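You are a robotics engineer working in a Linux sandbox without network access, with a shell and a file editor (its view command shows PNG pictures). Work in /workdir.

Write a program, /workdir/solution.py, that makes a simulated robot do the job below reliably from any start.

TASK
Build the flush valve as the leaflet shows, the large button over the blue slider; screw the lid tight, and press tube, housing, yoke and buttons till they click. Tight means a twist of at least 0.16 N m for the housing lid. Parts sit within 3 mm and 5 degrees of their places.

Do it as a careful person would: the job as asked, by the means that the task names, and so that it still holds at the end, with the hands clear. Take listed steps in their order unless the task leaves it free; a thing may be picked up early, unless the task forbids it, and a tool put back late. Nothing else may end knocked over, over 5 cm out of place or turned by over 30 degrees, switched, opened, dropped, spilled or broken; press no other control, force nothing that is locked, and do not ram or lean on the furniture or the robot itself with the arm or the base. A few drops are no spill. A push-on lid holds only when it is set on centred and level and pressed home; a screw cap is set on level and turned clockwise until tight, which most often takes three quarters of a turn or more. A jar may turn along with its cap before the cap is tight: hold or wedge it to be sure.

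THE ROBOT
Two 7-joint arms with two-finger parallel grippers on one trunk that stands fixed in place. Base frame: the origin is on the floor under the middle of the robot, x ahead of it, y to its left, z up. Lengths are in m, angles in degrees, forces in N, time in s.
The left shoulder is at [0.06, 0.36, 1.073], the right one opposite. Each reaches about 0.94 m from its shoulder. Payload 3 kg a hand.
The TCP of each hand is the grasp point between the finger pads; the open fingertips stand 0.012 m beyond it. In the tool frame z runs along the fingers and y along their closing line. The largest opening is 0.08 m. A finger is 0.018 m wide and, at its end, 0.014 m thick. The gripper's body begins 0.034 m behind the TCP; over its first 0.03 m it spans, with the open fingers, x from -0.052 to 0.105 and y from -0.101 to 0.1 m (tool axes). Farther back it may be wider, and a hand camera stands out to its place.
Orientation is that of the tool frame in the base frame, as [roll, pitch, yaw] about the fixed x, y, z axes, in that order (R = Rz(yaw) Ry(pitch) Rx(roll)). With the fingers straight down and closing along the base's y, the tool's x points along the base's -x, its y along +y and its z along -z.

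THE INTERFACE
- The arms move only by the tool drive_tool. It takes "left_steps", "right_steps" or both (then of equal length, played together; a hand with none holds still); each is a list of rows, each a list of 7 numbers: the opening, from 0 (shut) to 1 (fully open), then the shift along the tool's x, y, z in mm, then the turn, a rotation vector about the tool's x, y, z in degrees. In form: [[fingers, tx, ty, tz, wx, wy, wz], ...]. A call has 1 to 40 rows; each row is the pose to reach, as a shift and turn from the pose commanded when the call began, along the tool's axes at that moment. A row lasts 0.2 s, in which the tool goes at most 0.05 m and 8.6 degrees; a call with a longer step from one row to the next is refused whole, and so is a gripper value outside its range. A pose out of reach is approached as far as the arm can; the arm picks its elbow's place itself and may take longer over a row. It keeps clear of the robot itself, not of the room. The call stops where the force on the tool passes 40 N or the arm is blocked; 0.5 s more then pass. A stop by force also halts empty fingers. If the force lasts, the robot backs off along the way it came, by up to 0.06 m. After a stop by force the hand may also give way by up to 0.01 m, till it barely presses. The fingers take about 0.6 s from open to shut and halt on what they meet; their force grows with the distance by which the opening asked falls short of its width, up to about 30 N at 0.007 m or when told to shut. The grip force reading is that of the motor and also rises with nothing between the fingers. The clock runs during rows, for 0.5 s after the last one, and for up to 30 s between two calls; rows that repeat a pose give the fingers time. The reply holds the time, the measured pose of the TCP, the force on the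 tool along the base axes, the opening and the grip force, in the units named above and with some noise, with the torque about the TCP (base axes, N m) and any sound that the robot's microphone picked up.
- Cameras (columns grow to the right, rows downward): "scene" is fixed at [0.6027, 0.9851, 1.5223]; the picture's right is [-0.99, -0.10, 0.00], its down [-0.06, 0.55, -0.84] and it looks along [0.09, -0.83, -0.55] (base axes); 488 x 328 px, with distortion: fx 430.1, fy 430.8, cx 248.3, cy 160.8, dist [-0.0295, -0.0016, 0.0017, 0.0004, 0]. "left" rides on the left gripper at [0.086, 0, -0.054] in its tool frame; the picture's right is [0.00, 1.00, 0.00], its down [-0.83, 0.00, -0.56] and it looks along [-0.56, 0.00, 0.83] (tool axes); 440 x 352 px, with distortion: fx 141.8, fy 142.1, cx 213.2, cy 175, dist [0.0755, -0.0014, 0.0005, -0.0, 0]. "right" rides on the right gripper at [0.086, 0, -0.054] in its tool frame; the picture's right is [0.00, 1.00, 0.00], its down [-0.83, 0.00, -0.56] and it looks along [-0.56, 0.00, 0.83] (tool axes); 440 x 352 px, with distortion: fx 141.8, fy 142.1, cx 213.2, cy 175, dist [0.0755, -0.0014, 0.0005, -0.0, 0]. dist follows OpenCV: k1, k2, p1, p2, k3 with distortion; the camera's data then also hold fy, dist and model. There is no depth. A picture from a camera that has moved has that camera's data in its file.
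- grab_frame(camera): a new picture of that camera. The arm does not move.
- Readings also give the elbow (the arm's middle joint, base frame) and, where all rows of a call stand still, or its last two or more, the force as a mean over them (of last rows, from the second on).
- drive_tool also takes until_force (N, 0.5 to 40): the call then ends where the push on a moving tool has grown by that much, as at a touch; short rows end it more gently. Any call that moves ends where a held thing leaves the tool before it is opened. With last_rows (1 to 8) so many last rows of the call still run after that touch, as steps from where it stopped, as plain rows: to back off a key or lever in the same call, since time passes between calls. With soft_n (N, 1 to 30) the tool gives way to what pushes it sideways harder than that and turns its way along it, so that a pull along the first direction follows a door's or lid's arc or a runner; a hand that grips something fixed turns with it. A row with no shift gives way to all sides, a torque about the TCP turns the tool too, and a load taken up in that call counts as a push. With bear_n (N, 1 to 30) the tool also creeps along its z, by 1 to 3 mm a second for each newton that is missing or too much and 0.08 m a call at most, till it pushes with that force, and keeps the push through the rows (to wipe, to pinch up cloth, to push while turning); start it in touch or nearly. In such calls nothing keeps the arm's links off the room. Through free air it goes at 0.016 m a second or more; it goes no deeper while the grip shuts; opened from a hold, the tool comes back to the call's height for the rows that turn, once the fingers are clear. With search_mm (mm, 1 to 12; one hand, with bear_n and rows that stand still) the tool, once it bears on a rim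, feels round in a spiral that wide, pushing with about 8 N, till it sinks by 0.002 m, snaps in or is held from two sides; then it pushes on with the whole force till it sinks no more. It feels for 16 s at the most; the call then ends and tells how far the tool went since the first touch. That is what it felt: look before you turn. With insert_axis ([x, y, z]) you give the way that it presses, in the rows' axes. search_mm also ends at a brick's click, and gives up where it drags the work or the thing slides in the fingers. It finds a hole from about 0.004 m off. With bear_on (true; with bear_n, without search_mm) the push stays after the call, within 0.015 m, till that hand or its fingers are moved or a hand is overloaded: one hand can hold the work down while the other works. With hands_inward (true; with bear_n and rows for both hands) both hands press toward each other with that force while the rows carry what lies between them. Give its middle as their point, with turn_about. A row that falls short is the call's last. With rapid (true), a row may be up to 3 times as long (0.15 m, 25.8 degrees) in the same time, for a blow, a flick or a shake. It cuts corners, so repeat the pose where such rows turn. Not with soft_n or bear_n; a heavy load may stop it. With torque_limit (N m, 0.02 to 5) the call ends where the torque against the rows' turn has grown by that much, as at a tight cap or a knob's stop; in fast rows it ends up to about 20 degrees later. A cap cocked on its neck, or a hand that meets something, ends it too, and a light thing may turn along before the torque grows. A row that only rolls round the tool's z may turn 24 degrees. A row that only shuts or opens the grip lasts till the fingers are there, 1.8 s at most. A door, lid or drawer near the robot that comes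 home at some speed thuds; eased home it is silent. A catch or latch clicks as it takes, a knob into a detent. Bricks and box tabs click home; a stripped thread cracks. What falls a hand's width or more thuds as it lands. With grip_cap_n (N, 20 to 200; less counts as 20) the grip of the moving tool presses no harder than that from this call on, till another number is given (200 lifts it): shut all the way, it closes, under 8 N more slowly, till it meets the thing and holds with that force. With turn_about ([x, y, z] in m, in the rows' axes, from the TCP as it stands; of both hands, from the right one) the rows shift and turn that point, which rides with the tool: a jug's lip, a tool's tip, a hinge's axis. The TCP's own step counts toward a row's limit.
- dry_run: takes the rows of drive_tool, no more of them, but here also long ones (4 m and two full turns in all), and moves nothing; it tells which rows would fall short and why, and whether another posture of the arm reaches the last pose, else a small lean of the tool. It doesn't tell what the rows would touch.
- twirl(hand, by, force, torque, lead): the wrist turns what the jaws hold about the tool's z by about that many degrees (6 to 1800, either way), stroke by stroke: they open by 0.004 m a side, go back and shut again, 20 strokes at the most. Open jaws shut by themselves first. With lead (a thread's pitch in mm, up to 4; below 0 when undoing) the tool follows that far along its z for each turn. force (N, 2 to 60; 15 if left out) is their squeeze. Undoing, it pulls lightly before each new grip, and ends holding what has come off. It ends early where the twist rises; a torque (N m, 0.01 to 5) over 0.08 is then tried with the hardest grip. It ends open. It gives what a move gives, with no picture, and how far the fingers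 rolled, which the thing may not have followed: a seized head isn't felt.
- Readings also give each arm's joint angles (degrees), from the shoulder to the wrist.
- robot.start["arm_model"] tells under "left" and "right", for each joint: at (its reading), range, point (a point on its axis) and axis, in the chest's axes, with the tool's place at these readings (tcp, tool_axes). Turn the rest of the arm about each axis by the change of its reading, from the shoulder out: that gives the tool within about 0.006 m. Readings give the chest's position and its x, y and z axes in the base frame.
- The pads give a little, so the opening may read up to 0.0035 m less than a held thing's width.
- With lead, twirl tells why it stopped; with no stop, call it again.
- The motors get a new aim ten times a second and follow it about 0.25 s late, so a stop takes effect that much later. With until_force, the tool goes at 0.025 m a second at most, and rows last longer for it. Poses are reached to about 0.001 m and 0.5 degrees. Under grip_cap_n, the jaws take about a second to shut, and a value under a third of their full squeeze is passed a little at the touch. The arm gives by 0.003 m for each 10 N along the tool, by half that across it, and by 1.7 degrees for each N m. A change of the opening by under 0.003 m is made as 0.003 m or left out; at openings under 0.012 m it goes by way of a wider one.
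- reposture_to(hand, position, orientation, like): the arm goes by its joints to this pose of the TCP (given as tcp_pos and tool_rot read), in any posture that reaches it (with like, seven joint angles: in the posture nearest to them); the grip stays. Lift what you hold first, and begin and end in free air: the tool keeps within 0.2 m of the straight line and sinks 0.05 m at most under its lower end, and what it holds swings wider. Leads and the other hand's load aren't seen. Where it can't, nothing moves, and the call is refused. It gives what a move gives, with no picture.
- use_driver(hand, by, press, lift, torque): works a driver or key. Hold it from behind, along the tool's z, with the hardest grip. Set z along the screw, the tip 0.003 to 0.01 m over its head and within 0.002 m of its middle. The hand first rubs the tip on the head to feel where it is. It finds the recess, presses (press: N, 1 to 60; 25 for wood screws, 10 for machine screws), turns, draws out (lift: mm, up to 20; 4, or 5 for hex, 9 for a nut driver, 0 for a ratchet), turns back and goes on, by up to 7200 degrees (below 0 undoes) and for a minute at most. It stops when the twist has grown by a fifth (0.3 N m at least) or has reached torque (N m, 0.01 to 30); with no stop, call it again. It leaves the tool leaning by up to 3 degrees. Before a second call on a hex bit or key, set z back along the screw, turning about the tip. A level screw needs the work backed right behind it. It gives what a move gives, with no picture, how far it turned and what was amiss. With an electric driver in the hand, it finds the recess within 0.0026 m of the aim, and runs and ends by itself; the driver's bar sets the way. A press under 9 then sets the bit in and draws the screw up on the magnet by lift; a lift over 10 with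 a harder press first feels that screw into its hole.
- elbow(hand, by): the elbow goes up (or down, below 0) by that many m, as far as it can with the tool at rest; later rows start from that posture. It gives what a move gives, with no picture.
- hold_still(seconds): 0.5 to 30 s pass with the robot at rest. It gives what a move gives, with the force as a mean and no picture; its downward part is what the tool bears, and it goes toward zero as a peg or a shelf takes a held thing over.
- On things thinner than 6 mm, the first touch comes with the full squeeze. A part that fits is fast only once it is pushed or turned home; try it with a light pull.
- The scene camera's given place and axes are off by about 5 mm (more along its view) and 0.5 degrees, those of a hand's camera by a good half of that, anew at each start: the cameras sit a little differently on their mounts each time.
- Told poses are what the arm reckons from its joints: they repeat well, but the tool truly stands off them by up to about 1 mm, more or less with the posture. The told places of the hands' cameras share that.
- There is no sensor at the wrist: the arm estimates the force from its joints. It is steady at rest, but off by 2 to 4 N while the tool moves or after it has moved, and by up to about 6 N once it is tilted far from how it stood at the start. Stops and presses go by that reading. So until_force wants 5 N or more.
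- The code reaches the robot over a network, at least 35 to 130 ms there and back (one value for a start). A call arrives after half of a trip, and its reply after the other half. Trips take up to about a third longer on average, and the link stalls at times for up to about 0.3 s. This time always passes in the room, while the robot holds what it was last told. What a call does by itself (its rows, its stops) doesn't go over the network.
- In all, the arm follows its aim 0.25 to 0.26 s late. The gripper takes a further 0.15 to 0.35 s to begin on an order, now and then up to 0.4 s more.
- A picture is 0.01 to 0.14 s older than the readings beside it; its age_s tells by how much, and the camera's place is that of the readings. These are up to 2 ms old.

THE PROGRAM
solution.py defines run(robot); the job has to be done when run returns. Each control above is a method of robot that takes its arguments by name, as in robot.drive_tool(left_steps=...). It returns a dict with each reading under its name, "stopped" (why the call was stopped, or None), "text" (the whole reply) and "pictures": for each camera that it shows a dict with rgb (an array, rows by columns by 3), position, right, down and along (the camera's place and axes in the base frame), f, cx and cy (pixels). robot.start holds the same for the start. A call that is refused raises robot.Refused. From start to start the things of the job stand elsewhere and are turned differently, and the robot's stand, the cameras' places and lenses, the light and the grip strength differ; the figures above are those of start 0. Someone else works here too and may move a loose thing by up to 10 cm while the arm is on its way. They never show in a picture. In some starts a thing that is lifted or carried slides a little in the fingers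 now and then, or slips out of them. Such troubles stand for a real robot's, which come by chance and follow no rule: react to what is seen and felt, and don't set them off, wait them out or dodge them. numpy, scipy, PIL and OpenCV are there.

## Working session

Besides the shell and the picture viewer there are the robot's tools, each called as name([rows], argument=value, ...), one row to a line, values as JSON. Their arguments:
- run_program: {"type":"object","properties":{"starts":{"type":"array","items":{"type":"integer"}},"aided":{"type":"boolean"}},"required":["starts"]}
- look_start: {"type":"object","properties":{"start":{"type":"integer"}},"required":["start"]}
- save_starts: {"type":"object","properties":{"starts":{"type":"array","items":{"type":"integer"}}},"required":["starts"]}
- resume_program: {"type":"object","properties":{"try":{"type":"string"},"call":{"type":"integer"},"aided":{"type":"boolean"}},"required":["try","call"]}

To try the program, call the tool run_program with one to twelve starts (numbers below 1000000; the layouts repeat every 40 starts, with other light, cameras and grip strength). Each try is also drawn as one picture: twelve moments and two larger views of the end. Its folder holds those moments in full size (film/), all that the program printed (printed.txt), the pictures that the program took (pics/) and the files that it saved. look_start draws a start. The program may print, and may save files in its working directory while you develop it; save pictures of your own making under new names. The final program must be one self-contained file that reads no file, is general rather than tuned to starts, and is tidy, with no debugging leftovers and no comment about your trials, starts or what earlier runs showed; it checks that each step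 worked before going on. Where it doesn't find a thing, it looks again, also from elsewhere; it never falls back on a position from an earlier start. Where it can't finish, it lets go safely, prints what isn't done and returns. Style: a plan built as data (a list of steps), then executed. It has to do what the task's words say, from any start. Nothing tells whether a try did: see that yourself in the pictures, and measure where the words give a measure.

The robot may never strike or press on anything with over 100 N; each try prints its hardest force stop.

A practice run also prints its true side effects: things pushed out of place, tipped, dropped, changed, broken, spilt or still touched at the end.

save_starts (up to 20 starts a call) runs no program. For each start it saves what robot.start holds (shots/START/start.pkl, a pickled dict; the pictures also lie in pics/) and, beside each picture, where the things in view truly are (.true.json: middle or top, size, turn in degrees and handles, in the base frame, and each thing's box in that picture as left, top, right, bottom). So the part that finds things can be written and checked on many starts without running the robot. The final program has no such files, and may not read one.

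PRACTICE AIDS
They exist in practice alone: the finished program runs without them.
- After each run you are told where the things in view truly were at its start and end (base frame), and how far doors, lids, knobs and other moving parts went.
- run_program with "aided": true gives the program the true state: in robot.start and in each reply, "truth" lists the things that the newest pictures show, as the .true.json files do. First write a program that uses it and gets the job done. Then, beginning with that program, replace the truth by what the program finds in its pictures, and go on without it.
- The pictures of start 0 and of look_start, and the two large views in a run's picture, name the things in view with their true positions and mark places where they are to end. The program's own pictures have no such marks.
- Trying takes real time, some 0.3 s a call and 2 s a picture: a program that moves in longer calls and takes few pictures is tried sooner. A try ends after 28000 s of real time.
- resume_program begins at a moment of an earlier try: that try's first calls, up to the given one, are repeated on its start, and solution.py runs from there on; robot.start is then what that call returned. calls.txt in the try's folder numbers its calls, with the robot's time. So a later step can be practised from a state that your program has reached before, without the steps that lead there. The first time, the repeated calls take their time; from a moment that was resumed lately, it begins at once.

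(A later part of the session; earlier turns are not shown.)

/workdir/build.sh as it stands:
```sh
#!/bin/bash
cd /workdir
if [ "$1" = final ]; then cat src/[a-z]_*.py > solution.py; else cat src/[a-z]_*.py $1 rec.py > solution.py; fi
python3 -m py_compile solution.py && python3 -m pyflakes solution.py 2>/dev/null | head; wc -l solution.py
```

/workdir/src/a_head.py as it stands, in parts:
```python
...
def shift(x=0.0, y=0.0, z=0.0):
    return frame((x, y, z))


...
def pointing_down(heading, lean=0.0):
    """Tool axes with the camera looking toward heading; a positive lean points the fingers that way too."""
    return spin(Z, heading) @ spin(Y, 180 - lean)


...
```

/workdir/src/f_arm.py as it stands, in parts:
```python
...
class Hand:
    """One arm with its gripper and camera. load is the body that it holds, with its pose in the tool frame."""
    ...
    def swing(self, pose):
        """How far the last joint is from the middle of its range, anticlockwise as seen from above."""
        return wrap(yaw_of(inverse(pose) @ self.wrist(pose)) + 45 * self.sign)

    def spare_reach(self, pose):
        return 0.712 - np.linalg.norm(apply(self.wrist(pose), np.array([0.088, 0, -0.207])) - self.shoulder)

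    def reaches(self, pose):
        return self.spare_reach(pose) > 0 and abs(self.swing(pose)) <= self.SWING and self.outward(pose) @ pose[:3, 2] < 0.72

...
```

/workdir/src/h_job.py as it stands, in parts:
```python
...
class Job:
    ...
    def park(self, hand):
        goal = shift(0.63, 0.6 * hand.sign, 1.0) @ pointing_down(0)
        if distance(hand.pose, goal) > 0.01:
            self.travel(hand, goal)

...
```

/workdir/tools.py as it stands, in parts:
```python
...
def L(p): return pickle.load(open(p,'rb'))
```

```bash
cd /workdir && cat src/f_*.py src/g_*.py
```

```text
# ---------------------------------------------------------------- room to move

class Room:
    """Height maps of some bodies, grown by several margins."""
    CELL, CORNER, SIZE = 2 * MM, np.array([0.2, -0.8]), np.array([550, 750])
    MARGINS = np.array([0, 4, 8, 14]) * MM

    def __init__(self, bodies):
        heights = np.zeros(self.SIZE[::-1], np.float32)
        outlines = [apply(pose, solid.points) for body in bodies for solids, pose in body.scene() for solid in solids]
        for points in sorted(outlines, key=lambda each: each[:, 2].max()):
            cv2.fillConvexPoly(heights, cv2.convexHull(self.cells(points)), float(points[:, 2].max()))
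        sides = 2 * np.round(self.MARGINS / self.CELL).astype(int) + 1
        self.grown = [cv2.dilate(heights, cv2.getStructuringElement(cv2.MORPH_ELLIPSE, (side, side))) + margin
                      for side, margin in zip(sides, self.MARGINS)]

    def cells(self, points):
        return np.clip(np.round((points[..., :2] - self.CORNER) / self.CELL), 0, self.SIZE - 1).astype(np.int32)

    def height(self, points):
        cells = self.cells(points)
        return self.grown[0][cells[..., 1], cells[..., 0]]

    def clearance(self, points, z):
        """How far, on the level, the points are from anything that reaches above z."""
        columns, rows = self.cells(points).T
        return ndimage.distance_transform_edt(self.grown[0] <= z)[rows, columns] * self.CELL

    def tightness(self, points):
        """How many of the margins the points reach into: 0 in free air, 4 in touch with a body or the table."""
        if points[:, 2].min() < TABLE + MM:
            return len(self.MARGINS)
        columns, rows = self.cells(points).T
        return sum(bool((heights[rows, columns] > points[:, 2]).any()) for heights in self.grown)


def block(xs, ys, zs):
    """Points on the faces of a box that is given in mm."""
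    lines = [np.linspace(*ends, int((ends[1] - ends[0]) / step) + 2) for ends, step in zip((xs, ys, zs), (5, 5, 9))]
    grid = np.stack(np.meshgrid(*lines, indexing="ij"), -1)
    return np.concatenate([face.reshape(-1, 3) for face in (grid[[0, -1]], grid[:, [0, -1]], grid[:, :, -1])]) * MM


GRIPPER = np.concatenate([block((-26, 26), (-104, 104), (-60, -34)), block((-32, 32), (-104, 104), (-126, -60)),
                          block((-53, -27), (-17, 17), (-85, -45)), block((72, 111), (-16, 16), (-88, -49)),
                          block((30, 100), (-16, 16), (-110, -75)), block((-46, 46), (-46, 90), (-157, -110))])
FINGER = np.concatenate([block((-9, 9), (0, 15), (0, 12)), block((-10, 10), (0, 20), (-14, 0)),
                         block((-11, 11), (0, 27), (-34, -14))])
WRIST = np.concatenate([block((-30, 140), (-45, 45), (-160, -157)), Solid("hand", -265, -157, 104).points[::4],
                        Solid("hand", -265, -157, 140, at=(88, 0)).points[::4], block((48, 128), (50, 130), (-160, -157))])


# ---------------------------------------------------------------- the arms

class Mishap(Exception):
    """Something went otherwise than planned."""


class Lost(Mishap):
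    """A part is not where it was thought to be."""

    def __init__(self, part, why="is not where it was"):
        super().__init__(f"the {part} {why}")
        self.part = part


class Hand:
    """One arm with its gripper and camera. load is the body that it holds, with its pose in the tool frame."""
    WIDEST, SWING = 0.08, 148

    def __init__(self, robot, side):
        self.robot, self.side = robot, side
        self.sign = 1 if side == "left" else -1
        self.shoulder = np.add(robot.start["chest position"], robot.start["arm_model"][side]["point"][0])
        self.opening, self.load, self.clicks = self.WIDEST, None, 0
        self.read(robot.start)
        self.camera = Camera(robot.start["pictures"][side], self.pose)

    def read(self, reply):
        axes = Rotation.from_euler("xyz", reply[f"{self.side}_tool_rot"], degrees=True).as_matrix()
        self.pose, self.width = frame(reply[f"{self.side}_tcp_pos"], axes), reply[f"{self.side}_grip_width"]
        self.joints, self.stopped = reply[f"{self.side}_joint angles"], reply["stopped"]
        self.force, self.leaning = reply[f"{self.side}_wrist_force"], "leant on" in reply["text"]
        self.clicks += sum(line.count("snap") for line in reply["text"].splitlines() if line.startswith("heard"))

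    def order(self, control, **arguments):
        try:
            self.read(getattr(self.robot, control)(**arguments))
        except self.robot.Refused as refusal:
            raise Mishap(f"the {self.side} arm refused a move: {refusal}") from None
        if self.load and self.empty:
            raise Lost(*self.load.parts, "has slipped out of the fingers")

    @property
    def empty(self):
        return self.width < 3 * MM or "left the tool" in (self.stopped or "")

    def carried(self):
        return Body(self.load.parts, self.pose @ self.load.pose)

    def look(self):
        picture = self.robot.grab_frame(camera=self.side)["pictures"][self.side]
        return View(picture, self.camera, self.pose, self.width, self.carried().scene() if self.load else ())

    def outward(self, pose):
        """The level direction from the shoulder to the wrist."""
        return unit((apply(pose, -0.207 * Z) - self.shoulder) * (1, 1, 0))

    def wrist(self, pose):
        """The tool's frame, turned so that its x points to the side on which the forearm joins."""
        return pose @ spin(Z, bearing((0.58 * Z - self.outward(pose)) @ pose[:3, :3]))

    def swing(self, pose):
        """How far the last joint is from the middle of its range, anticlockwise as seen from above."""
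        return wrap(yaw_of(inverse(pose) @ self.wrist(pose)) + 45 * self.sign)

    def spare_reach(self, pose):
        return 0.712 - np.linalg.norm(apply(self.wrist(pose), np.array([0.088, 0, -0.207])) - self.shoulder)

    def reaches(self, pose):
        return self.spare_reach(pose) > 0 and abs(self.swing(pose)) <= self.SWING and self.outward(pose) @ pose[:3, 2] < 0.72

    def within_reach(self, pose):
        """The pose, drawn toward the shoulder as far as it takes."""
        while self.spare_reach(pose) < -2 * MM:
            pose = frame(-2 * MM * self.outward(pose)) @ pose
        return pose

    def bulk(self, pose, opening):
        """Points on the gripper and the wrist, were the tool at pose."""
        finger = FINGER + Y * opening / 2
        return np.vstack([apply(pose, np.vstack([GRIPPER, finger, finger * (1, -1, 1)])), apply(self.wrist(pose), WRIST)])

    def sag(self):
        """How far the load can slide down in the fingers without leaving them."""
        return min(top_of(self.carried()) - self.pose[2, 3] + 0.012, 0.03) if self.load else 0.0

    def sweeps(self, pose):
        """Points on the hand as it is now and on its load, were the tool at pose."""
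        load = apply(pose, self.load.points()[::2]) - Z * self.sag() if self.load else np.zeros((0, 3))
        return np.vstack([self.bulk(pose, max(self.width, self.opening)), load])

    def route(self, start, goal, pace=0.035):
        """Poses a row apart from start to goal, turning the way that the last joint allows."""
        headings = [bearing(self.outward(pose)) - 45 * self.sign + self.swing(pose) for pose in (start, goal)]
        tilts = [frame(axes=(spin(Z, -heading) @ pose)[:3, :3]) for heading, pose in zip(headings, (start, goal))]
        turn, tip = headings[1] - headings[0], turn_of(inverse(tilts[0]) @ tilts[1])
        count = int(max(distance(start, goal) / pace, (abs(turn) + np.linalg.norm(tip)) / 7.5)) + 1
        return [self.within_reach(frame(start[:3, 3] + share * (goal - start)[:3, 3]) @ spin(Z, headings[0] + share * turn)
                                  @ tilts[0] @ spin(tip, share)) for share in np.arange(1, count) / count] + [goal]

    def send(self, rows, **options):
        rows = [[float(value) for value in (self.opening / self.WIDEST, *row)] for row in rows]
        self.order("drive_tool", **{f"{self.side}_steps": rows}, **options)

    def drive(self, poses, **options):
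        """Go through poses, in as many calls as it takes, unless a call is stopped or the arm falls behind."""
        while poses and distance(self.pose, poses[0]) < 0.049 and np.linalg.norm(turn_of(inverse(self.pose) @ poses[0])) < 8.5:
            steps = [inverse(self.pose) @ pose for pose in poses[:40]]
            rows = [np.concatenate([step[:3, 3] / MM, turn_of(step)]) for step in steps]
            rows = list(itertools.takewhile(lambda row: np.linalg.norm(row[3:]) < 130, rows))
            self.send(rows, **options)
            poses = [] if self.stopped else poses[len(rows):]

    def go(self, *goals, pace=0.035):
        """Go straight from one goal to the next, and come to rest at the last."""
        def away():
            return max(distance(self.pose, goals[-1]) / MM, np.linalg.norm(turn_of(inverse(self.pose) @ goals[-1])))

        for _ in range(3):
            legs = zip((self.pose, *goals), goals)
            self.drive([pose for start, goal in legs for pose in (*self.route(start, goal, pace), goal)] + [goals[-1]])
            if away() < 3 or self.stopped:
                break
            goals = goals[-2:] if away() > 10 else goals[-1:]
        if away() > 6:
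            raise Mishap(f"the {self.side} arm did not arrive ({self.stopped})")

    def aim(self, goal):
        """Go to a goal close by, and again if the tool ends beside it."""
        self.go(goal, pace=0.01)
        for _ in range(3):
            if np.linalg.norm((self.pose - goal)[:2, 3]) > 0.35 * MM:
                self.go(shift(-1.5 * MM, 4 * MM, 5 * MM) @ goal, goal, pace=0.01)

    def rise(self, by, pace=0.02):
        self.go(shift(z=by) @ self.pose, pace=pace)

    def lower(self, z, force, pace=2 * MM):
        """Go slowly down to a height, or till something bears the tool with that force."""
        goal, clicks = at_height(self.pose, z), self.clicks
        while self.pose[2, 3] > z + MM and self.clicks == clicks:
            before = self.pose[2, 3]
            self.drive(self.route(self.pose, goal, pace), until_force=force)
            if self.leaning or self.pose[2, 3] > before - 1.5 * MM:
                break

    def search(self, force, width):
        """Feel round for a hole below the held part."""
        self.send([np.zeros(6)] * 6, bear_n=force, search_mm=width, insert_axis=(-self.pose[2, :3]).tolist())

    def roll(self, by, pace=22, **options):
        """Turn about the tool's axis; seen from above, a positive turn is clockwise."""
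        count = int(abs(by) / pace) + 1
        self.send([[0, 0, 0, 0, 0, by * min(row / count, 1)] for row in range(1, count + 3)], **options)

    def raise_elbow(self):
        """An elbow that has sunk to one side takes from the range of the last joint."""
        if abs(self.joints[6] + 45 - self.sign * self.swing(self.pose)) > 15:
            self.order("elbow", hand=self.side, by=0.15)

    def grip(self, opening):
        self.opening = min(opening, self.WIDEST)
        self.send([np.zeros(6)])


# ---------------------------------------------------------------- what is where, and how to move it

@dataclass(frozen=True)
class Handling:
    """How a part is taken. Heights are in mm, turns in degrees."""
    height: float           # of the TCP over the part's foot
    every: int = 90         # the jaws fit after each such turn about the part's axis
    alike: int = 180        # the part is the same after such a turn
    lies: tuple = ()        # how else it can lie on the table: tipped that far, after such a turn about its axis
    rights: float = 0       # set down with this tilt, it settles upright
    soft: bool = False      # it is squeezed only a little


@dataclass(frozen=True)
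class Fitting:
    """Where a part goes. Lengths are in mm."""
    part: str
    on: str                 # the part that it is placed by
    place: tuple            # x and z of its foot from the foot of that one
    mouth: float            # this far over its place it enters
    press: float = 0        # the force (N) that makes it click
    tips: float = 0         # the opening at which the fingertips fit on its top
    drop: float = 0         # this far over its place it is let go, to slide home on its guide

    @property
    def pose(self):
        return shift(self.place[0] * MM, 0, self.place[1] * MM)


@dataclass
class Move:
    """A way for a hand to bring a part to a target; hold is the part's pose in the tool frame."""
    cost: float
    hand: Hand
    hold: np.ndarray
    target: np.ndarray


ROUND = 15
SIDE, END, BACK = (90, 0), (90, 90), (180, 0)
HANDLING = {
    "seal": Handling(18.5, ROUND, ROUND, (BACK, (127, 0)), rights=60, soft=True),
    "tube": Handling(79, ROUND, ROUND, ((93, 0), BACK)),
    "float": Handling(30, ROUND, ROUND, (SIDE,), rights=20),
    "housing": Handling(72, ROUND, 180, (SIDE, (90, -20), (90, 20), (52, 90), (119, 90), BACK)),
    "lid": Handling(15, ROUND, ROUND, (SIDE, BACK), rights=60),
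    "post": Handling(70, 90, 90, (SIDE,)),
    "blue slider": Handling(24, 90, 180, (SIDE, END), rights=20),
    "green slider": Handling(24, 90, 180, (SIDE, END), rights=20),
    "yoke": Handling(17, 90, 360, ((63, 0), (63, 180), BACK), rights=60),
    "large button": Handling(22.5, 90, 180, (SIDE, END, BACK), rights=25),
    "small button": Handling(22.5, 90, 180, (SIDE, END, BACK), rights=25),
}
LEANS = (0, -8, 8, -16, 16, -24, 24, -30, 30, -45, 45)
TIGHTNESS_COSTS = (0, 0.5, 2, 8, np.inf)
DETOUR = 3
PLAY = 7 * MM
# Points in the plane midway between the fingers: those that the fingers sweep, and among them those on the pads.
WINDOW = np.stack(np.meshgrid(np.arange(-12, 13, 3), [0], np.arange(-30, 16, 3)), -1).reshape(-1, 3) * MM
PADS = (np.abs(WINDOW[:, 0]) < 7 * MM) & (np.abs(WINDOW[:, 2]) < 10 * MM)


def handling_of(name):
    return HANDLING[kind_of(name)]


def is_round(name):
    return kind_of(name) in HANDLING and handling_of(name).alike == ROUND


def is_upright(pose):
    return tilt_of(pose) < 20


def grounded(name, pose, x=0.0, y=0.0):
    """The pose of a part that is turned like pose and touches the table, with its middle over x, y."""
    part = single(name, pose)
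    middle = middle_of(part)
    return shift(x - middle[0], y - middle[1], TABLE - foot_of(part)) @ pose


def resting_poses(name):
    return [grounded(name, spin(X, tip) @ spin(Z, turn)) for tip, turn in ((0, 0), *handling_of(name).lies)]


def widths_in(name, hold):
    """How wide a part in the hand is at each point of WINDOW."""
    scene = single(name, hold).scene()
    gaps = [cast(scene, WINDOW - 0.1 * way, np.tile(way, (len(WINDOW), 1)))[0] for way in (-Y, Y)]
    return np.maximum(2 * (0.1 - np.minimum(*gaps)), 0)


def width_in(name, hold):
    return widths_in(name, hold)[PADS].max()


def looseness(name, hold):
    """The less of a part lies on the pads the higher; infinite where the part meets the hand elsewhere first."""
    widths = widths_in(name, hold)
    width = widths[PADS].max()
    if not width or widths.max() > width + MM or foot_of(single(name, hold)) < -30 * MM:
        return np.inf
    return 25 / np.sum(widths[PADS] > width - 1.5 * MM)


def holds(name, pose):
    """The ways to take a part with level jaws, as (cost, hold), the cheapest first."""
    handling, part, found = handling_of(name), single(name, pose), []
    middle = middle_of(part)
    middle[2] = max(middle[2], top_of(part) - 22 * MM)
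    offsets = [0] if is_upright(pose) or handling.every == ROUND and pose[2, 2] < -0.9 else range(-42, 43, 6)
    for turn, offset, lean in itertools.product(range(0, 360, handling.every), offsets, LEANS):
        jaws = pose @ spin(Z, turn)
        if abs(jaws[2, 1]) < 0.13:
            place = apply(pose, Z * handling.height * MM) if is_upright(pose) else middle
            tool = frame(place + offset * MM * np.cross(jaws[:3, 1], Z)) @ pointing_down(heading_of(jaws), lean)
            hold = inverse(shift(z=max(0, TABLE + 2 * MM - apply(tool, FINGER)[:, 2].min())) @ tool) @ pose
            cost = (abs(lean) / 16) ** 1.5 + (0 if is_upright(pose) else abs(offset) / 30 + looseness(name, hold))
            clear = apply(pose @ inverse(hold), GRIPPER)[:, 2].min() > TABLE + 2 * MM
            if cost < np.inf and clear and 0 < width_in(name, hold) < Hand.WIDEST - PLAY:
                found.append((cost, hold))
    return sorted(found, key=lambda each: each[0])


def cheapest(moves):
    return min((move for move in moves if move and move.cost < np.inf), key=lambda move: move.cost, default=None)


class Planner:
    """Weighs the ways in which a hand can move a part through a room. Targets are (extra cost, pose) pairs."""

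    def __init__(self, hand, name, room):
        self.hand, self.name, self.room, self.known = hand, name, room, {}

    def crowding(self, tool, opening):
        key = tuple(np.round(np.append(tool, opening), 3))
            able = self.hand.reaches(tool)
            self.known[key] = TIGHTNESS_COSTS[self.room.tightness(self.hand.bulk(tool, opening))] if able else np.inf

    def taking(self, pose, hold):
        return self.crowding(pose @ inverse(hold), width_in(self.name, hold) + 2 * PLAY)

    def placing(self, tool, hold, targets, cost=0.0):
        """The cheapest move with the part in hand."""
        opening, moves = width_in(self.name, hold) + PLAY, []
        for extra, target in targets:
            goal = target @ inverse(hold)
            turn = abs(self.hand.swing(goal) - self.hand.swing(tool))
            moves.append(Move(cost + extra + self.crowding(goal, opening) / 8 + turn / 360, self.hand, hold, target))
        return cheapest(moves)

    def moving(self, pose, targets):
        """The cheapest move of the part from pose."""
        best = None
        for cost, hold in holds(self.name, pose):
            limit = best.cost if best else np.inf
            if cost < limit and cost + self.taking(pose, hold) < limit:
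                best = cheapest([best, self.placing(pose @ inverse(hold), hold, targets, cost + self.taking(pose, hold))])
        return best

    def tippings(self, pose):
        """Ways to tip a fallen part upright, or first onto its side, as (cost, hold, pose before, pose after).

        The poses lie over the origin, for a hand with heading 0."""
        name, rights, ahead = self.name, handling_of(self.name).rights, shift(0.6, self.hand.shoulder[1]) @ spin(Z, 90)
        for cost, hold in holds(name, pose):
            before = grounded(name, spin(Z, -heading_of(pose @ inverse(hold))) @ pose)
            for tilt in {0, -rights / 2, rights / 2, -rights, rights, -90, 90}:
                lean = wrap(180 + np.degrees(np.arctan2(hold[0, 2], hold[2, 2])) - tilt)
                if -91 < lean < 50 and abs(tilt) < tilt_of(pose) - 30:
                    after = grounded(name, pointing_down(0, lean) @ hold)
                    lowest = self.hand.bulk(ahead @ after @ inverse(hold), 0)[:, 2].min()
                    after = shift(z=max(TABLE + 3 * MM - lowest, 0)) @ after
                    rest = grounded(name, after if abs(tilt) == 90 else np.eye(4))
                    fall = (middle_of(single(name, after)) - middle_of(single(name, rest)))[2] / MM
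                    extra = (abs(lean) / 32) ** 1.5 + fall / (0.5 + 0.1 * rights) + 20 * (abs(tilt) == 90)
                    yield cost + extra, hold, before, after

    def tipping(self, pose, spots):
        """The cheapest move that tips a fallen part at one of the spots, and where the part has to lie for it."""
        best, start = None, None
        distinct = {round(way[0], 2): way for way in self.tippings(pose)}
        for cost, hold, before, after in (distinct[key] for key in sorted(distinct)[:12]):
            opening = width_in(self.name, hold) + 2 * PLAY
            for extra, spot in spots:
                if best and cost + extra > best.cost:
                    break
                place = standing(*spot[:2], bearing(spot - self.hand.shoulder) + 90, 0)
                total = cost + extra + sum(self.crowding(place @ each @ inverse(hold), opening) for each in (before, after))
                if total < (best.cost if best else np.inf):
                    best, start = Move(total, self.hand, hold, place @ after), place @ before
        return best, start


class Bench:
    """The bodies on the table."""

    def __init__(self):
        self.bodies = []

    def body_of(self, name):
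        return next(body for body in self.bodies if name in body.parts)

    @property
    def valve(self):
        return self.body_of("seat")

    def pose_of(self, name):
        return self.body_of(name).place(name)

    def without(self, *names):
        return [Body({name: place for name, place in body.parts.items() if name not in names}, body.pose)
                for body in self.bodies]

    def detach(self, name):
        body = self.body_of(name)
        part = single(name, body.pose @ body.parts.pop(name))
        self.bodies = [each for each in self.bodies if each.parts]
        return part

    def attach(self, name, pose):
        self.detach(name)
        self.valve.parts[name] = inverse(self.valve.pose) @ pose

    def measure(self, views, gauges, **options):
        names = [name for gauge in gauges for name in gauge.body.parts]
        fit(views, gauges, [item for body in self.without("leaflet", *names) for item in body.scene()], **options)

    def best_fit(self, views, gauges, **options):
        """Measure one body from several guesses; the gauge that ends best."""
        for gauge in gauges:
            self.measure(views, [gauge], **options)
        return max(gauges, key=lambda gauge: gauge.score - gauge.handicap, default=None)

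    def targets(self, step):
        """Where a part may be let go on the valve."""
        alike, place = handling_of(step.part).alike, self.pose_of(step.on) @ step.pose @ shift(z=step.drop * MM)
        return [(float(turn == alike == 180), place @ spin(Z, turn)) for turn in range(0, 360, alike)]

    def place_for(self, step):
        """Of the places that a part may have on the valve, the one that is turned most like the part."""
        alike, place = handling_of(step.part).alike, self.pose_of(step.on) @ step.pose
        return place @ spin(Z, alike * round(yaw_of(inverse(place) @ self.pose_of(step.part)) / alike))

    def in_place(self, step):
        off = inverse(self.place_for(step)) @ self.pose_of(step.part)
        return np.linalg.norm(off[:3, 3]) < 2.7 * MM and tilt_of(off) < 4 and (is_round(step.part) or abs(yaw_of(off)) < 8)

    def spots(self, part, hands, also=()):
        """Places on the table with room all round for a part and in reach of the hands, as (cost, place), the best first."""
        room, middle = Room([*self.without(*part.parts), *also]), middle_of(part)
        radius = np.linalg.norm((part.points() - middle)[:, :2], axis=1).max()
        grid = np.stack(np.meshgrid(np.arange(FRONT + 0.01 + radius, 1, 0.015), np.arange(-0.5, 0.5, 0.015), [TABLE]), -1)
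        grid = grid.reshape(-1, 3)
        low, tall = room.clearance(grid, TABLE), room.clearance(grid, TABLE + 0.05)
        cost = (np.maximum(radius + 0.04 - low, 0) / 0.01 + np.maximum(0.12 - tall, 0) / 0.03
                + np.linalg.norm((grid - middle)[:, :2], axis=1) / 0.3 + 100 * (low < radius + 0.01))
        if not is_upright(part.pose):
            cost += np.maximum(FRONT + 0.1 - grid[:, 0], 0) / 0.015
        for hand in hands:
            cost += 100 * (np.linalg.norm((grid - hand.shoulder)[:, :2], axis=1) > 0.78)
        return [(cost[index], grid[index]) for index in np.argsort(cost)[:max(np.sum(cost < 100), 1)]]

    def free_targets(self, part, hands, also=()):
        """Targets for a part, lying as it does, on the best free spot."""
        (name,), (cost, spot) = part.parts, self.spots(part, hands, also)[0]
        rest = grounded(name, np.eye(4) if is_upright(part.pose) else part.pose)
        return [(DETOUR + cost, standing(*spot[:2], yaw, 0) @ rest) for yaw in range(0, 360, ROUND)]

    def planner(self, hand, name):
        return Planner(hand, name, Room(self.without(name)))

    def move(self, hand, name, targets):
        return self.planner(hand, name).moving(self.pose_of(name), targets)
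```

```bash
cd /workdir && cat src/d_*.py src/e_*.py && cat rec.py && cat chk.py && cat dev.py | head -80
```

```text
# ---------------------------------------------------------------- finding things

class Survey:
    """Several pictures merged into maps of the table, one for each height and stuff."""
    CELL = 2 * MM

    def __init__(self, views, low=(0.46, -0.66), high=(1.12, 0.5)):
        self.views, self.layers = views, {}
        self.grid = np.stack(np.meshgrid(*(np.arange(a, b, self.CELL) for a, b in zip(low, high)), [0]), -1)[:, :, 0]

    def layer(self, stuff, level):
        """The share of the pictures that show this stuff at each place, level cells above the table."""
        if level not in self.layers:
            size, total = self.grid.shape[1::-1], 0
            points = cv2.resize(self.grid, (size[0] // 4, size[1] // 4)) + Z * (TABLE + level * self.CELL)
            for view in self.views:
                weight = np.maximum(unit(view.eye - points)[..., 2:], 0) ** 4
                pixels, weight = (cv2.resize(np.float32(each), size) for each in (view.project(points), weight))
                total = total + weight[..., None] * view.sample(view.shares, pixels)
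            self.layers[level] = np.uint8(255 * (total / (total[..., [STUFF["hand"]]] + 2.5)) ** 2)
        return self.layers[level][..., stuff] / np.float32(255)

    def match(self, body):
        """How well each place looks like the top of a body (given at the origin), with nothing of its kind around it."""
        reach = int(np.abs(body.points()[:, :2]).max() / self.CELL) + 6
        across = np.arange(-reach, reach + 1) * self.CELL
        origins = np.stack(np.meshgrid(across, across, [TABLE + 1]), -1).reshape(-1, 3)
        far, stuff, _, item = (values.reshape(len(across), -1) for values in
                               cast(body.scene(), origins, np.tile(-Z, (len(origins), 1))))
        level, solid = 2 * np.round((1 - far) / self.CELL / 2).astype(int), item >= 0
        main = np.bincount(stuff[solid]).argmax()
        gap, nearest = ndimage.distance_transform_edt(~ndimage.binary_fill_holes(solid), return_indices=True)

        def share(kind, mask, levels=level):
            return sum(cv2.filter2D(self.layer(kind, height), -1, np.float32(mask & (levels == height)))
                       for height in np.unique(levels[mask])) / mask.sum()

        score = share(main, solid & (stuff == main))
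        for kind in set(stuff[solid]) - {main}:
            score *= 0.7 + 0.3 * share(kind, solid & (stuff == kind))
        return score - share(main, (gap > 1) & (gap < 5), level[tuple(nearest)])

    def find(self, parts, poses, room):
        """The (score, body) pairs for parts that lie like one of poses, at places that the room leaves free; the best first."""
        scores = np.array([self.match(Body(parts, pose)) for pose in poses])
        best = np.where((room.height(self.grid) <= TABLE) & (self.grid[..., 0] > FRONT + 0.01), scores.max(0), -1)
        while best.max() > 0.1:
            cell = np.unravel_index(best.argmax(), best.shape)
            yield best[cell], Body(parts, frame(self.grid[cell]) @ poses[scores[(..., *cell)].argmax()])
            best[np.linalg.norm(self.grid - self.grid[cell], axis=-1) < 0.02] = -1


# ---------------------------------------------------------------- measuring by edges

MOUNT = (0.003, 0.003, 0.005, 0.008, 0.008, 0.008)


@dataclass
class Gauge:
    """A body to be measured. slack: how far it may shift (mm) along and turn (degrees) about the axes of pivot.

    Among several guesses, an unlikely one has to score higher by its handicap."""
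    body: Body
    slack: tuple = (10, 10, 0, 0, 0, 10)
    pivot: np.ndarray = None
    handicap: float = 0.0
    support: dict = field(default_factory=dict)
    score: float = 0.0

    def __post_init__(self):
        self.slack = np.multiply(self.slack, [MM] * 3 + [np.radians(1)] * 3)
        self.pivot = frame(self.body.pose[:3, 3]) if self.pivot is None else self.pivot


def visible_edges(view, solids, pose, scene):
    """Edge points of a part that the view shows, their normals in the picture and the colour step to expect."""
    away = np.linalg.norm(apply(pose, Z * solids[-1].z[1]) - view.eye)
    step = np.clip(2.5 * away / view.focus[0], 1.5 * MM, 4 * MM)
    outlines = [solid.outline(apply(inverse(pose), view.eye), step) for solid in solids]
    points = apply(pose, np.concatenate([each[0] for each in outlines]))
    along = np.concatenate([each[1] for each in outlines]) @ pose[:3, :3].T
    pixels = view.project(points)
    keep = view.inside(pixels, 4)
    offset = points[keep] - view.eye
    keep[keep] = cast(scene, view.eye, unit(offset))[0] > np.linalg.norm(offset, axis=1) - 0.3 * MM
    if not keep.any():
        return None
    points, pixels = points[keep], pixels[keep]
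    tangent = view.project(points + along[keep] * step) - pixels
    normal = unit(tangent)[:, ::-1] * (1, -1)
    _, stuff, face, _ = (values.reshape(2, -1) for values in
                         cast(scene, view.eye, view.rays(pixels + normal * [[[0.7]], [[-0.7]]])))
    # The shading of a part that lies on its side is not known, so there the tint has to tell.
    tipped = abs(pose[2, 2]) < 0.7
    colour = opponent([COLOURS[name] for name in STUFFS])[stuff] * ((0.15, 1, 1) if tipped else FACE_SHADES[face][..., None])
    # Chrome may glare, which leaves a button's dots darker than its top but hardly more coloured.
    chrome, dotted = stuff == STUFF["chrome"], np.isin(stuff, (STUFF["blue"], STUFF["green"])).any(0)
    colour[..., 0] += chrome & dotted & (face == 0)
    change, mirror = colour[0] - colour[1], (chrome & ((face > 0) | tipped)).any(0) & ~dotted
    vague = (stuff[0] == stuff[1]) & ((face[0] == 2) == (face[1] == 2)) | mirror
    change[vague | (np.linalg.norm(change, axis=1) < 0.15)] = 0
    weight = np.minimum(np.linalg.norm(tangent, axis=1) / 2, 1) * np.where(vague, 0.5, 1) * np.where(mirror, 0.5, 1)
    keep = (stuff != STUFF["hand"]).all(0)
    return tuple(each[keep] for each in (points, normal, unit(change), weight)) if keep.any() else None


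def seek_edges(view, points, normal, change, reach):
    """How far off, in pixels along the normals, the picture shows these edges, and how clearly (0 to 1)."""
    steps = np.arange(-reach - 1, reach + 1.01, 0.25)
    line = view.project(points)[:, None] + normal[:, None] * steps[:, None]
    side = (normal[:, ::-1] * (1, -1))[:, None]
    profile = sum(view.sample(view.colours, line + k * side, cv2.INTER_CUBIC) for k in (-0.8, 0, 0.8)) / 3
    slope, steps = profile[:, 4:] - profile[:, :-4], steps[2:-2]
    strength = np.where(change.any(1)[:, None], np.einsum("nsc,nc->ns", slope, change), np.linalg.norm(slope, axis=2))
    before, here, after = strength[:, :-2], strength[:, 1:-1], strength[:, 2:]
    peaks = np.where((here >= before) & (here > after), np.maximum(here, 0), 0)
    pick = np.arange(len(points)), (np.sqrt(peaks) * np.exp(-(steps[1:-1] / reach) ** 2)).argmax(1)
    bend = np.minimum(before[pick] - 2 * here[pick] + after[pick], -1e-9)
    offset = steps[1:-1][pick[1]] + 0.25 * np.clip((before[pick] - after[pick]) / bend / 2, -1, 1)
    return offset, np.clip((peaks[pick] - 0.02) / 0.1, 0, 1)


def near_sight(view, pose, scene):
    """The items of a scene that may stand before or right behind a part at pose."""
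    way = unit(pose[:3, 3] - view.eye)
    return [item for item in scene if np.linalg.norm(np.cross(item[1][:3, 3] - view.eye, way)) < 0.13]


def edge_equations(views, gauges, others, cameras, reach):
    """Rows of: how an edge point moves with each unknown, how far off it is, and its weight. Sets the supports."""
    scene = [item for gauge in gauges for item in gauge.body.scene()] + list(others)
    rows = [np.zeros((0, 6 * (len(gauges) + len(cameras)) + 2))]
    for index, gauge in enumerate(gauges):
        counts = np.zeros((len(gauge.body.parts), 2)) + (0, 3)
        for count, (solids, pose) in zip(counts, gauge.body.scene()):
            for view in views:
                edges = visible_edges(view, solids, pose, [*near_sight(view, pose, scene), *view.load, view.hand])
                if edges is None:
                    continue
                points, normal, change, weight = edges
                offset, clear = seek_edges(view, points, normal, change, reach)
                count += weight @ ((np.abs(offset) < 0.9) & (clear > 0.2)), weight.sum()
                flow = (view.project(points + np.eye(3)[:, None] * 1e-5) - view.project(points)) * 1e5
                pull = np.einsum("knc,nc->nk", flow, normal)
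                slopes = np.zeros((len(points), len(gauges) + len(cameras), 2, 3))
                slopes[:, index] = np.stack([pull, np.cross(points - gauge.pivot[:3, 3], pull)], 1) @ gauge.pivot[:3, :3]
                if cameras:
                    slopes[:, len(gauges) + cameras.index(view.camera)] = \
                        -np.stack([pull, np.cross(points - view.eye, pull)], 1) @ view.pose[:3, :3]
                rows.append(np.column_stack([slopes.reshape(len(points), -1), offset, weight * clear]))
        gauge.support = dict(zip(gauge.body.parts, counts[:, 0] / counts[:, 1]))
        gauge.score = counts[:, 0].sum() / counts[:, 1].sum()
    return np.concatenate(rows)


def fit(views, gauges, others=(), calibrate=False, reaches=(5, 4, 3, 2, 2, 1.5, 1.5)):
    """Move the bodies, and if asked the cameras on their mounts, till the edges lie where the views show them.

    Each gauge is left with the share of the visible edges that were found: support by parts, score in all."""
    cameras = list(dict.fromkeys(view.camera for view in views)) if calibrate else []
    slack = np.ravel([gauge.slack for gauge in gauges] + [MOUNT] * len(cameras))
    prior = block_diag(np.eye(6 * len(gauges)), *(camera.certainty for camera in cameras))
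    moved = np.zeros(len(slack))
    for reach in reaches:
        rows = edge_equations(views, gauges, others, cameras, reach)
        slopes, offset, weight, step = rows[:, :-2] * slack, rows[:, -2], rows[:, -1], np.zeros(len(slack))
        for scale in (reach / 2, reach / 3, reach / 4, reach / 4):
            weighted = slopes.T * weight / (1 + ((offset - slopes @ step) / scale) ** 2)
            doubt = np.linalg.inv(weighted @ slopes + prior)
            step = doubt @ (weighted @ offset - prior @ moved)
        moved += step
        changes = [frame(slide) @ spin(np.degrees(twist)) for slide, twist in (step * slack).reshape(-1, 2, 3)]
        for gauge, change in zip(gauges, changes):
            gauge.body.pose = gauge.pivot @ change @ inverse(gauge.pivot) @ gauge.body.pose
            gauge.pivot = gauge.pivot @ frame(change[:3, 3])
        for camera, change in zip(cameras, changes[len(gauges):]):
            camera.mount = camera.mount @ change
    for index, camera in enumerate(cameras, len(gauges)):
        camera.certainty = 0.7 * np.linalg.inv(doubt[6 * index:6 * index + 6, 6 * index:6 * index + 6])


# ================= development recorder (never part of the final program)
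import pickle as _pk, traceback as _tb, time as _time
_LOG = open("trace.txt", "w"); _REC = {"calls": [], "fits": []}; _N = [0]; _TRUTH = {}; _LAST = {}; _JOB = []
def _log(*a): print(*a, file=_LOG, flush=True)
_NAMES={'valve seat':'seat','valve seal':'seal','ring float':'float','guide post':'post','level slider':'slider','lift tube':'tube','valve housing':'housing','housing lid':'lid','button yoke':'yoke','large push button':'large button','small push button':'small button','post stand':'stand'}
def _r(v, k=1): return np.round(np.asarray(v, float), k).tolist()
def _tname(n): return "slider" if "slider" in n else kind_of(n)
def _centre(n, P): return apply(P, Z * SHAPES[kind_of(n)][-1].z[1] / 2)
def _err(n, P):
    ts = _TRUTH.get(_tname(n))
    if not ts: return ""
    c = _centre(n, P); t = min(ts, key=lambda t: np.linalg.norm(c - t["centre"]))
    return f"err{_r((c - t['centre']) * 1000)} yaw{wrap(yaw_of(P) - t['yaw']):.0f} tilt{t['tilt']}"
def _watch():
    if not _JOB: return
    known = [(n, b.place(n)) for b in _JOB[0].bench.bodies + [h.carried() for h in _JOB[0].hands if h.load] for n in b.parts]
    for k, ts in _TRUTH.items():
        for t in ts:
            ds = [np.linalg.norm(_centre(n, P) - t["centre"]) for n, P in known if _tname(n) == k]
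            key = (k, tuple(np.round(t["centre"], 2)))
            if ds and min(ds) > 0.008 and key not in _LAST: _LAST[key] = 1; _log(f"!!TRUTH #{_N[0]} {k} is {min(ds)*1000:.0f} mm off, at {t['centre']} yaw {t['yaw']} tilt {t['tilt']}")
class _Robot:
    def __init__(s, robot):
        s.r = robot; s.start = robot.start; s.Refused = robot.Refused
        _REC["start"] = {k: v for k, v in robot.start.items() if k != "pictures"}
    def __getattr__(s, name):
        def call(**kw):
            _N[0] += 1
            rep = getattr(s.r, name)(**kw)
            _REC["calls"].append((name, kw, {k: v for k, v in rep.items() if k != "pictures"}))
            if name == "grab_frame":
                _TRUTH.clear()
                for t in rep.get("truth") or []: _TRUTH.setdefault(_NAMES.get(t["name"]), []).append(t)
                for p in rep["pictures"].values(): p["call"] = _N[0]
                _watch()
            elif name != "dry_run":
                h = kw.get("hand") or ("left" if "left_steps" in kw else "right"); rows = kw.get(h + "_steps", [[0]])
                heard = [l for l in rep["text"].split("\n") if l.startswith("heard") or "went since" in l]
                o = {k: v for k, v in kw.items() if not k.endswith("_steps") and k != "insert_axis"}; q = rep[h+'_joint angles']
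                st = (rep['stopped'] or '').replace("stopped in row", "S").replace("(right hand): ", "").replace("the force on the tool changed by as much as", "touch")[:60]
                _log(f"   #{_N[0]} t{rep['clock']:.0f} {h[0]} n{len(rows)} {o or ''} p{_r(rep[h+'_tcp_pos'],4)} F{rep[h+'_wrist_force']} Tz{rep[h+'_wrist_torque'][2]} w{rep[h+'_grip_width']} q{q[1]:.0f},{q[2]:.0f},{q[4]:.0f},{q[5]:.0f},{q[6]:.0f} {heard or ''} {st}")
            return rep
        return call
_view_init = View.__init__
def _vi(self, picture, camera, tool, width, load=()):
    _view_init(self, picture, camera, tool, width, load); self.meta = (picture["call"], tool, width)
View.__init__ = _vi
_fit = fit
def _tell(views, g, b, k, extra=""):
    names = list(g.body.parts); n = names[-1]; P = g.body.place(n); d = inverse(b) @ g.body.pose
    _log(f"  fit{k} v{views[-1].meta[0]}x{len(views)} {names[0]}{'..' + n if len(names) > 1 else ''} at{_r(P[:3,3],4)} {yaw_of(P):.1f} t{tilt_of(P):.0f} moved{_r((g.body.pose - b)[:3,3]*1000)}{_r(turn_of(d))} sc{g.score:.2f} {_err(n, P)} {extra}")
def fit(views, gauges, others=(), **kw):
    before = [g.body.pose.copy() for g in gauges]
    rec = dict(views=[(v.meta, v.camera.side, v.camera.mount.copy(), v.camera.table, v.camera.certainty) for v in views], kw=kw,
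               gauges=[(dict(g.body.parts), g.body.pose.copy(), g.slack, g.pivot.copy()) for g in gauges],
               others=[([k for k, s in SHAPES.items() if s is so][0], p) for so, p in others], truth={k: list(v) for k, v in _TRUTH.items()})
    _fit(views, gauges, others, **kw)
    rec["after"] = [(g.body.pose.copy(), g.score) for g in gauges]; _REC["fits"].append(rec)
    for g, b in zip(gauges, before) if not _QUIET else (): _tell(views, g, b, len(_REC["fits"]) - 1)
    if kw.get("calibrate"): c = views[-1].camera; e = inverse(c.mount0) @ c.mount; _log("  cam", _r(e[:3, 3] * 1000), _r(turn_of(e), 2))
_QUIET = []
_best = Bench.best_fit
def _bf(self, views, gauges, **kw):
    if len(gauges) < 2: return _best(self, views, gauges, **kw)
    _QUIET.append(1); n = len(_REC["fits"]); before = [g.body.pose.copy() for g in gauges]
    try: g = _best(self, views, gauges, **kw)
    finally: _QUIET.pop()
    k = [id(x) for x in gauges].index(id(g))
    if not (len(gauges) % 8 == 0 and "reaches" in kw and len(views) > 3): _tell(views, g, before[k], n + k, f"best{k} of{[int(100*x.score) for x in gauges]}")
    return g
Bench.best_fit = _bf
def _wrap(name):
    f = getattr(Job, name)
    def g(self, *a, **k):
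        d = [x.part if isinstance(x, Fitting) else x if isinstance(x, str) else f"{x.hand.side} cost {x.cost:.1f} lean {tilt_of(self.bench.pose_of(a[0]) @ inverse(x.hold) @ spin(Y,180)):.0f}" if isinstance(x, Move) else "" for x in a]
        _log(f"{name.upper()} {' '.join(d)} cpu{_time.process_time():.0f}")
        try: return f(self, *a, **k)
        except Mishap as e:
            if not getattr(e, "told", 0): _log("!!MISHAP", e); e.told = 1
            raise
    setattr(Job, name, g)
for _n in [n for n in "survey inspect make_room tighten screw_down twist_home take set_down insert verify face_yoke relocate seek tip clear_round settle finish press".split() if hasattr(Job, n)]: _wrap(_n)
_dc = divider_contrast
def divider_contrast(views, pose):
    c = _dc(views, pose); _log(f"  divider {c:.2f} {_err('yoke', pose)}"); return c
_hand_init = Hand.__init__
def _hi(self, robot, side): _hand_init(self, robot, side); self.camera.side = side; self.camera.mount0 = self.camera.mount.copy()
Hand.__init__ = _hi
_job_init = Job.__init__
def _ji(self, robot): _job_init(self, robot); _JOB.append(self)
Job.__init__ = _ji
_run = run
def run(robot):
    try: _run(_Robot(robot))
    except Exception: _log("!!CRASH", _tb.format_exc()); print(_tb.format_exc()[-600:])
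    finally: _pk.dump(_REC, open("rec.pkl", "wb"))
from dev import *
import sys,re
Z0={'valve seal':.782,'ring float':.813,'guide post':.844,'level slider':.830,'lift tube':.826,'valve housing':.819,'housing lid':.860,'button yoke':.889,'large push button':.902,'small push button':.902}
for d in sorted(glob.glob(f'runs/{sys.argv[1]}_*'),key=lambda d:int(d.split('start')[1])):
    r=Run(os.path.basename(d)); last={}
    for c in r.calls:
        if c[0]=='grab_frame':
            seen={}
            for t in c[2].get('truth') or []: seen.setdefault(t['name'],[]).append(t)
            for k,v in seen.items(): last[k]=v
    s=np.array(last['valve seat'][0]['centre']); bad=[]
    for k,z in Z0.items():
        for t in last[k]:
            c=np.array(t['centre']); rad=np.linalg.norm((c-s)[:2])*1000
            want={'guide post':40.8,'level slider':40.8,'large push button':12.3,'small push button':17.8}.get(k,0)
            if abs(c[2]-z)>0.0015 or abs(rad-want)>2 or min(t['tilt'],180-t['tilt'])>2: bad.append((k,c.tolist(),round(rad,1),t['tilt']))
    tr=open(d+'/trace.txt').read(); tx=''.join(c[2]['text'] for c in r.calls)
    print(d[5:],'OK' if not bad else bad,'snaps',tx.count('snap'),'strokes',(tr.count('SCREW_DOWN'),tr.count('TWIST_HOME')),'leant',tx.count('leant'),'thud',tx.count('thud'),'search',tr.count('search_mm'),'mishaps',tr.count('!!MISHAP'),'CRASH'*('CRASH' in tr))
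import glob, json, pickle, os
from PIL import Image
for _f in sorted(glob.glob('/workdir/src/[a-z]_*.py')):
    exec(compile(open(_f).read(),_f,'exec'))
from tools import tile, L, virt, project
def rpy(r): return Rotation.from_euler("xyz",r,degrees=True).as_matrix()
def overlay(view,bodies,c,half,n=480,gain=1.3,others=(),reach=1.5,raw=None):
    s=6; im=cv2.resize(np.clip(view.rgb*gain,0,255).astype(np.uint8),None,fx=s,fy=s,interpolation=cv2.INTER_CUBIC)
    scene=[i for b in bodies for i in b.scene()]+list(others)
    for b in bodies:
        for solids,pose in b.scene():
            e=visible_edges(view,solids,pose,scene+[view.hand])
            if e is None or not len(e[0]): continue
            off,clear=seek_edges(view,e[0],e[1],e[2],reach)
            for u,nn,o,cl,ch in zip(view.project(e[0]),e[1],off,clear,e[2]):
                col=(255,0,0) if cl<0.2 else (0,255,0) if ch.any() else (0,200,255)
                q=lambda u:(int((u[0]+.5)*s*4-2),int((u[1]+.5)*s*4-2))
                if cl>=0.2: cv2.line(im,q(u),q(u+nn*o),(255,0,255),1,cv2.LINE_AA,2)
                cv2.circle(im,q(u),4,col,-1,cv2.LINE_AA,2)
    P=view.pose
    return virt(dict(rgb=im,position=P[:3,3],right=P[:3,0],down=P[:3,1],along=P[:3,2],dist=view.dist,f=view.focus[0]*s,fy=view.focus[1]*s,cx=(view.middle[0]+.5)*s-.5,cy=(view.middle[1]+.5)*s-.5),c,half,n)
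class Run:
    def __init__(s,name):
        s.dir=f'/workdir/runs/{name}'; s.rec=L(s.dir+'/rec.pkl'); s.fits=s.rec['fits']; s.calls=s.rec['calls']
    def view(s,call,side,cam,tool=None,width=None,load=()):
        files=sorted((f for f in glob.glob(s.dir+'/pics/*.png') if '/000_' not in f),key=lambda f:int(os.path.basename(f).split('_')[0]))
        f=files[[i+1 for i,c in enumerate(s.calls) if c[0]=='grab_frame'].index(call)]
        pic=json.load(open(f[:-3]+'json')); pic['rgb']=np.array(Image.open(f).convert('RGB'))
        assert np.linalg.norm(np.array(pic['position'])-apply(tool,np.array([.086,0,-.054])))<0.012,(f,call)
        v=View(pic,cam,tool,width,load); v.call=call; return v
    def camera(s,side):
        st=s.rec['start']; c=Camera(json.load(open(s.dir+f'/pics/000_{side}.json')),frame(st[side+'_tcp_pos'],rpy(st[side+'_tool_rot']))); c.side=side; return c
    def views(s,i,cams=None):
        cams={} if cams is None else cams; out=[]
        for (call,tool,width),side,err,table,cert in s.fits[i]['views']:
            if side not in cams:
                c=cams[side]=s.camera(side); c.tables=[table]
                if np.linalg.norm(err[:3,3])>0.05: c.mount,c.certainty=err.copy(),cert.copy()
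            out.append(s.view(call,side,cams[side],tool,width))
        return out
    def bodies(s,i,after=False): return [Body(dict(p),(s.fits[i]['after'][k][0] if after else P).copy()) for k,(p,P,_,_) in enumerate(s.fits[i]['gauges'])]
    def others(s,i): return [(SHAPES[k],P) for k,P in s.fits[i]['others']]
    def truth(s,i,name): return s.fits[i]['truth'].get(name)
```

```bash
cd /workdir && cat > t17.py <<'EOF'
from dev import *
class R: pass
r=R(); r.start=L('shots/0/start.pkl') if os.path.exists('shots/0/start.pkl') else None
for side in ('left','right'):
    h=Hand(r,side)
    for hd in (0,-45*h.sign,-60*h.sign,-90*h.sign):
        g=shift(0.63,0.6*h.sign,1.0)@pointing_down(hd)
        print(side,hd,round(h.swing(g)),round(h.spare_reach(g),3),h.reaches(g))
EOF
python3 t17.py; ls runs | tail -5; tail -30 runs/029_start84/printed.txt
```

```text
left 0 22 0.165 True
left -45 -23 0.165 True
left -60 -38 0.165 True
left -90 -68 0.165 True
right 0 -22 0.165 True
right 45 23 0.165 True
right 60 38 0.165 True
right 90 68 0.165 True
030_start84
031_start93
031_start94
031_start95
031_start96
install: the yoke is not where it was
```

```bash
cd /workdir && sed -i 's|goal = shift(0.63, 0.6 \* hand.sign, 1.0) @ pointing_down(0)|goal = shift(0.63, 0.6 * hand.sign, 1.0) @ pointing_down(-90 * hand.sign)|' src/h_job.py && grep -n "0.6 \* hand.sign" src/h_job.py && ./build.sh
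```

```text
57:        goal = shift(0.63, 0.6 * hand.sign, 1.0) @ pointing_down(-90 * hand.sign)
1628 solution.py
```

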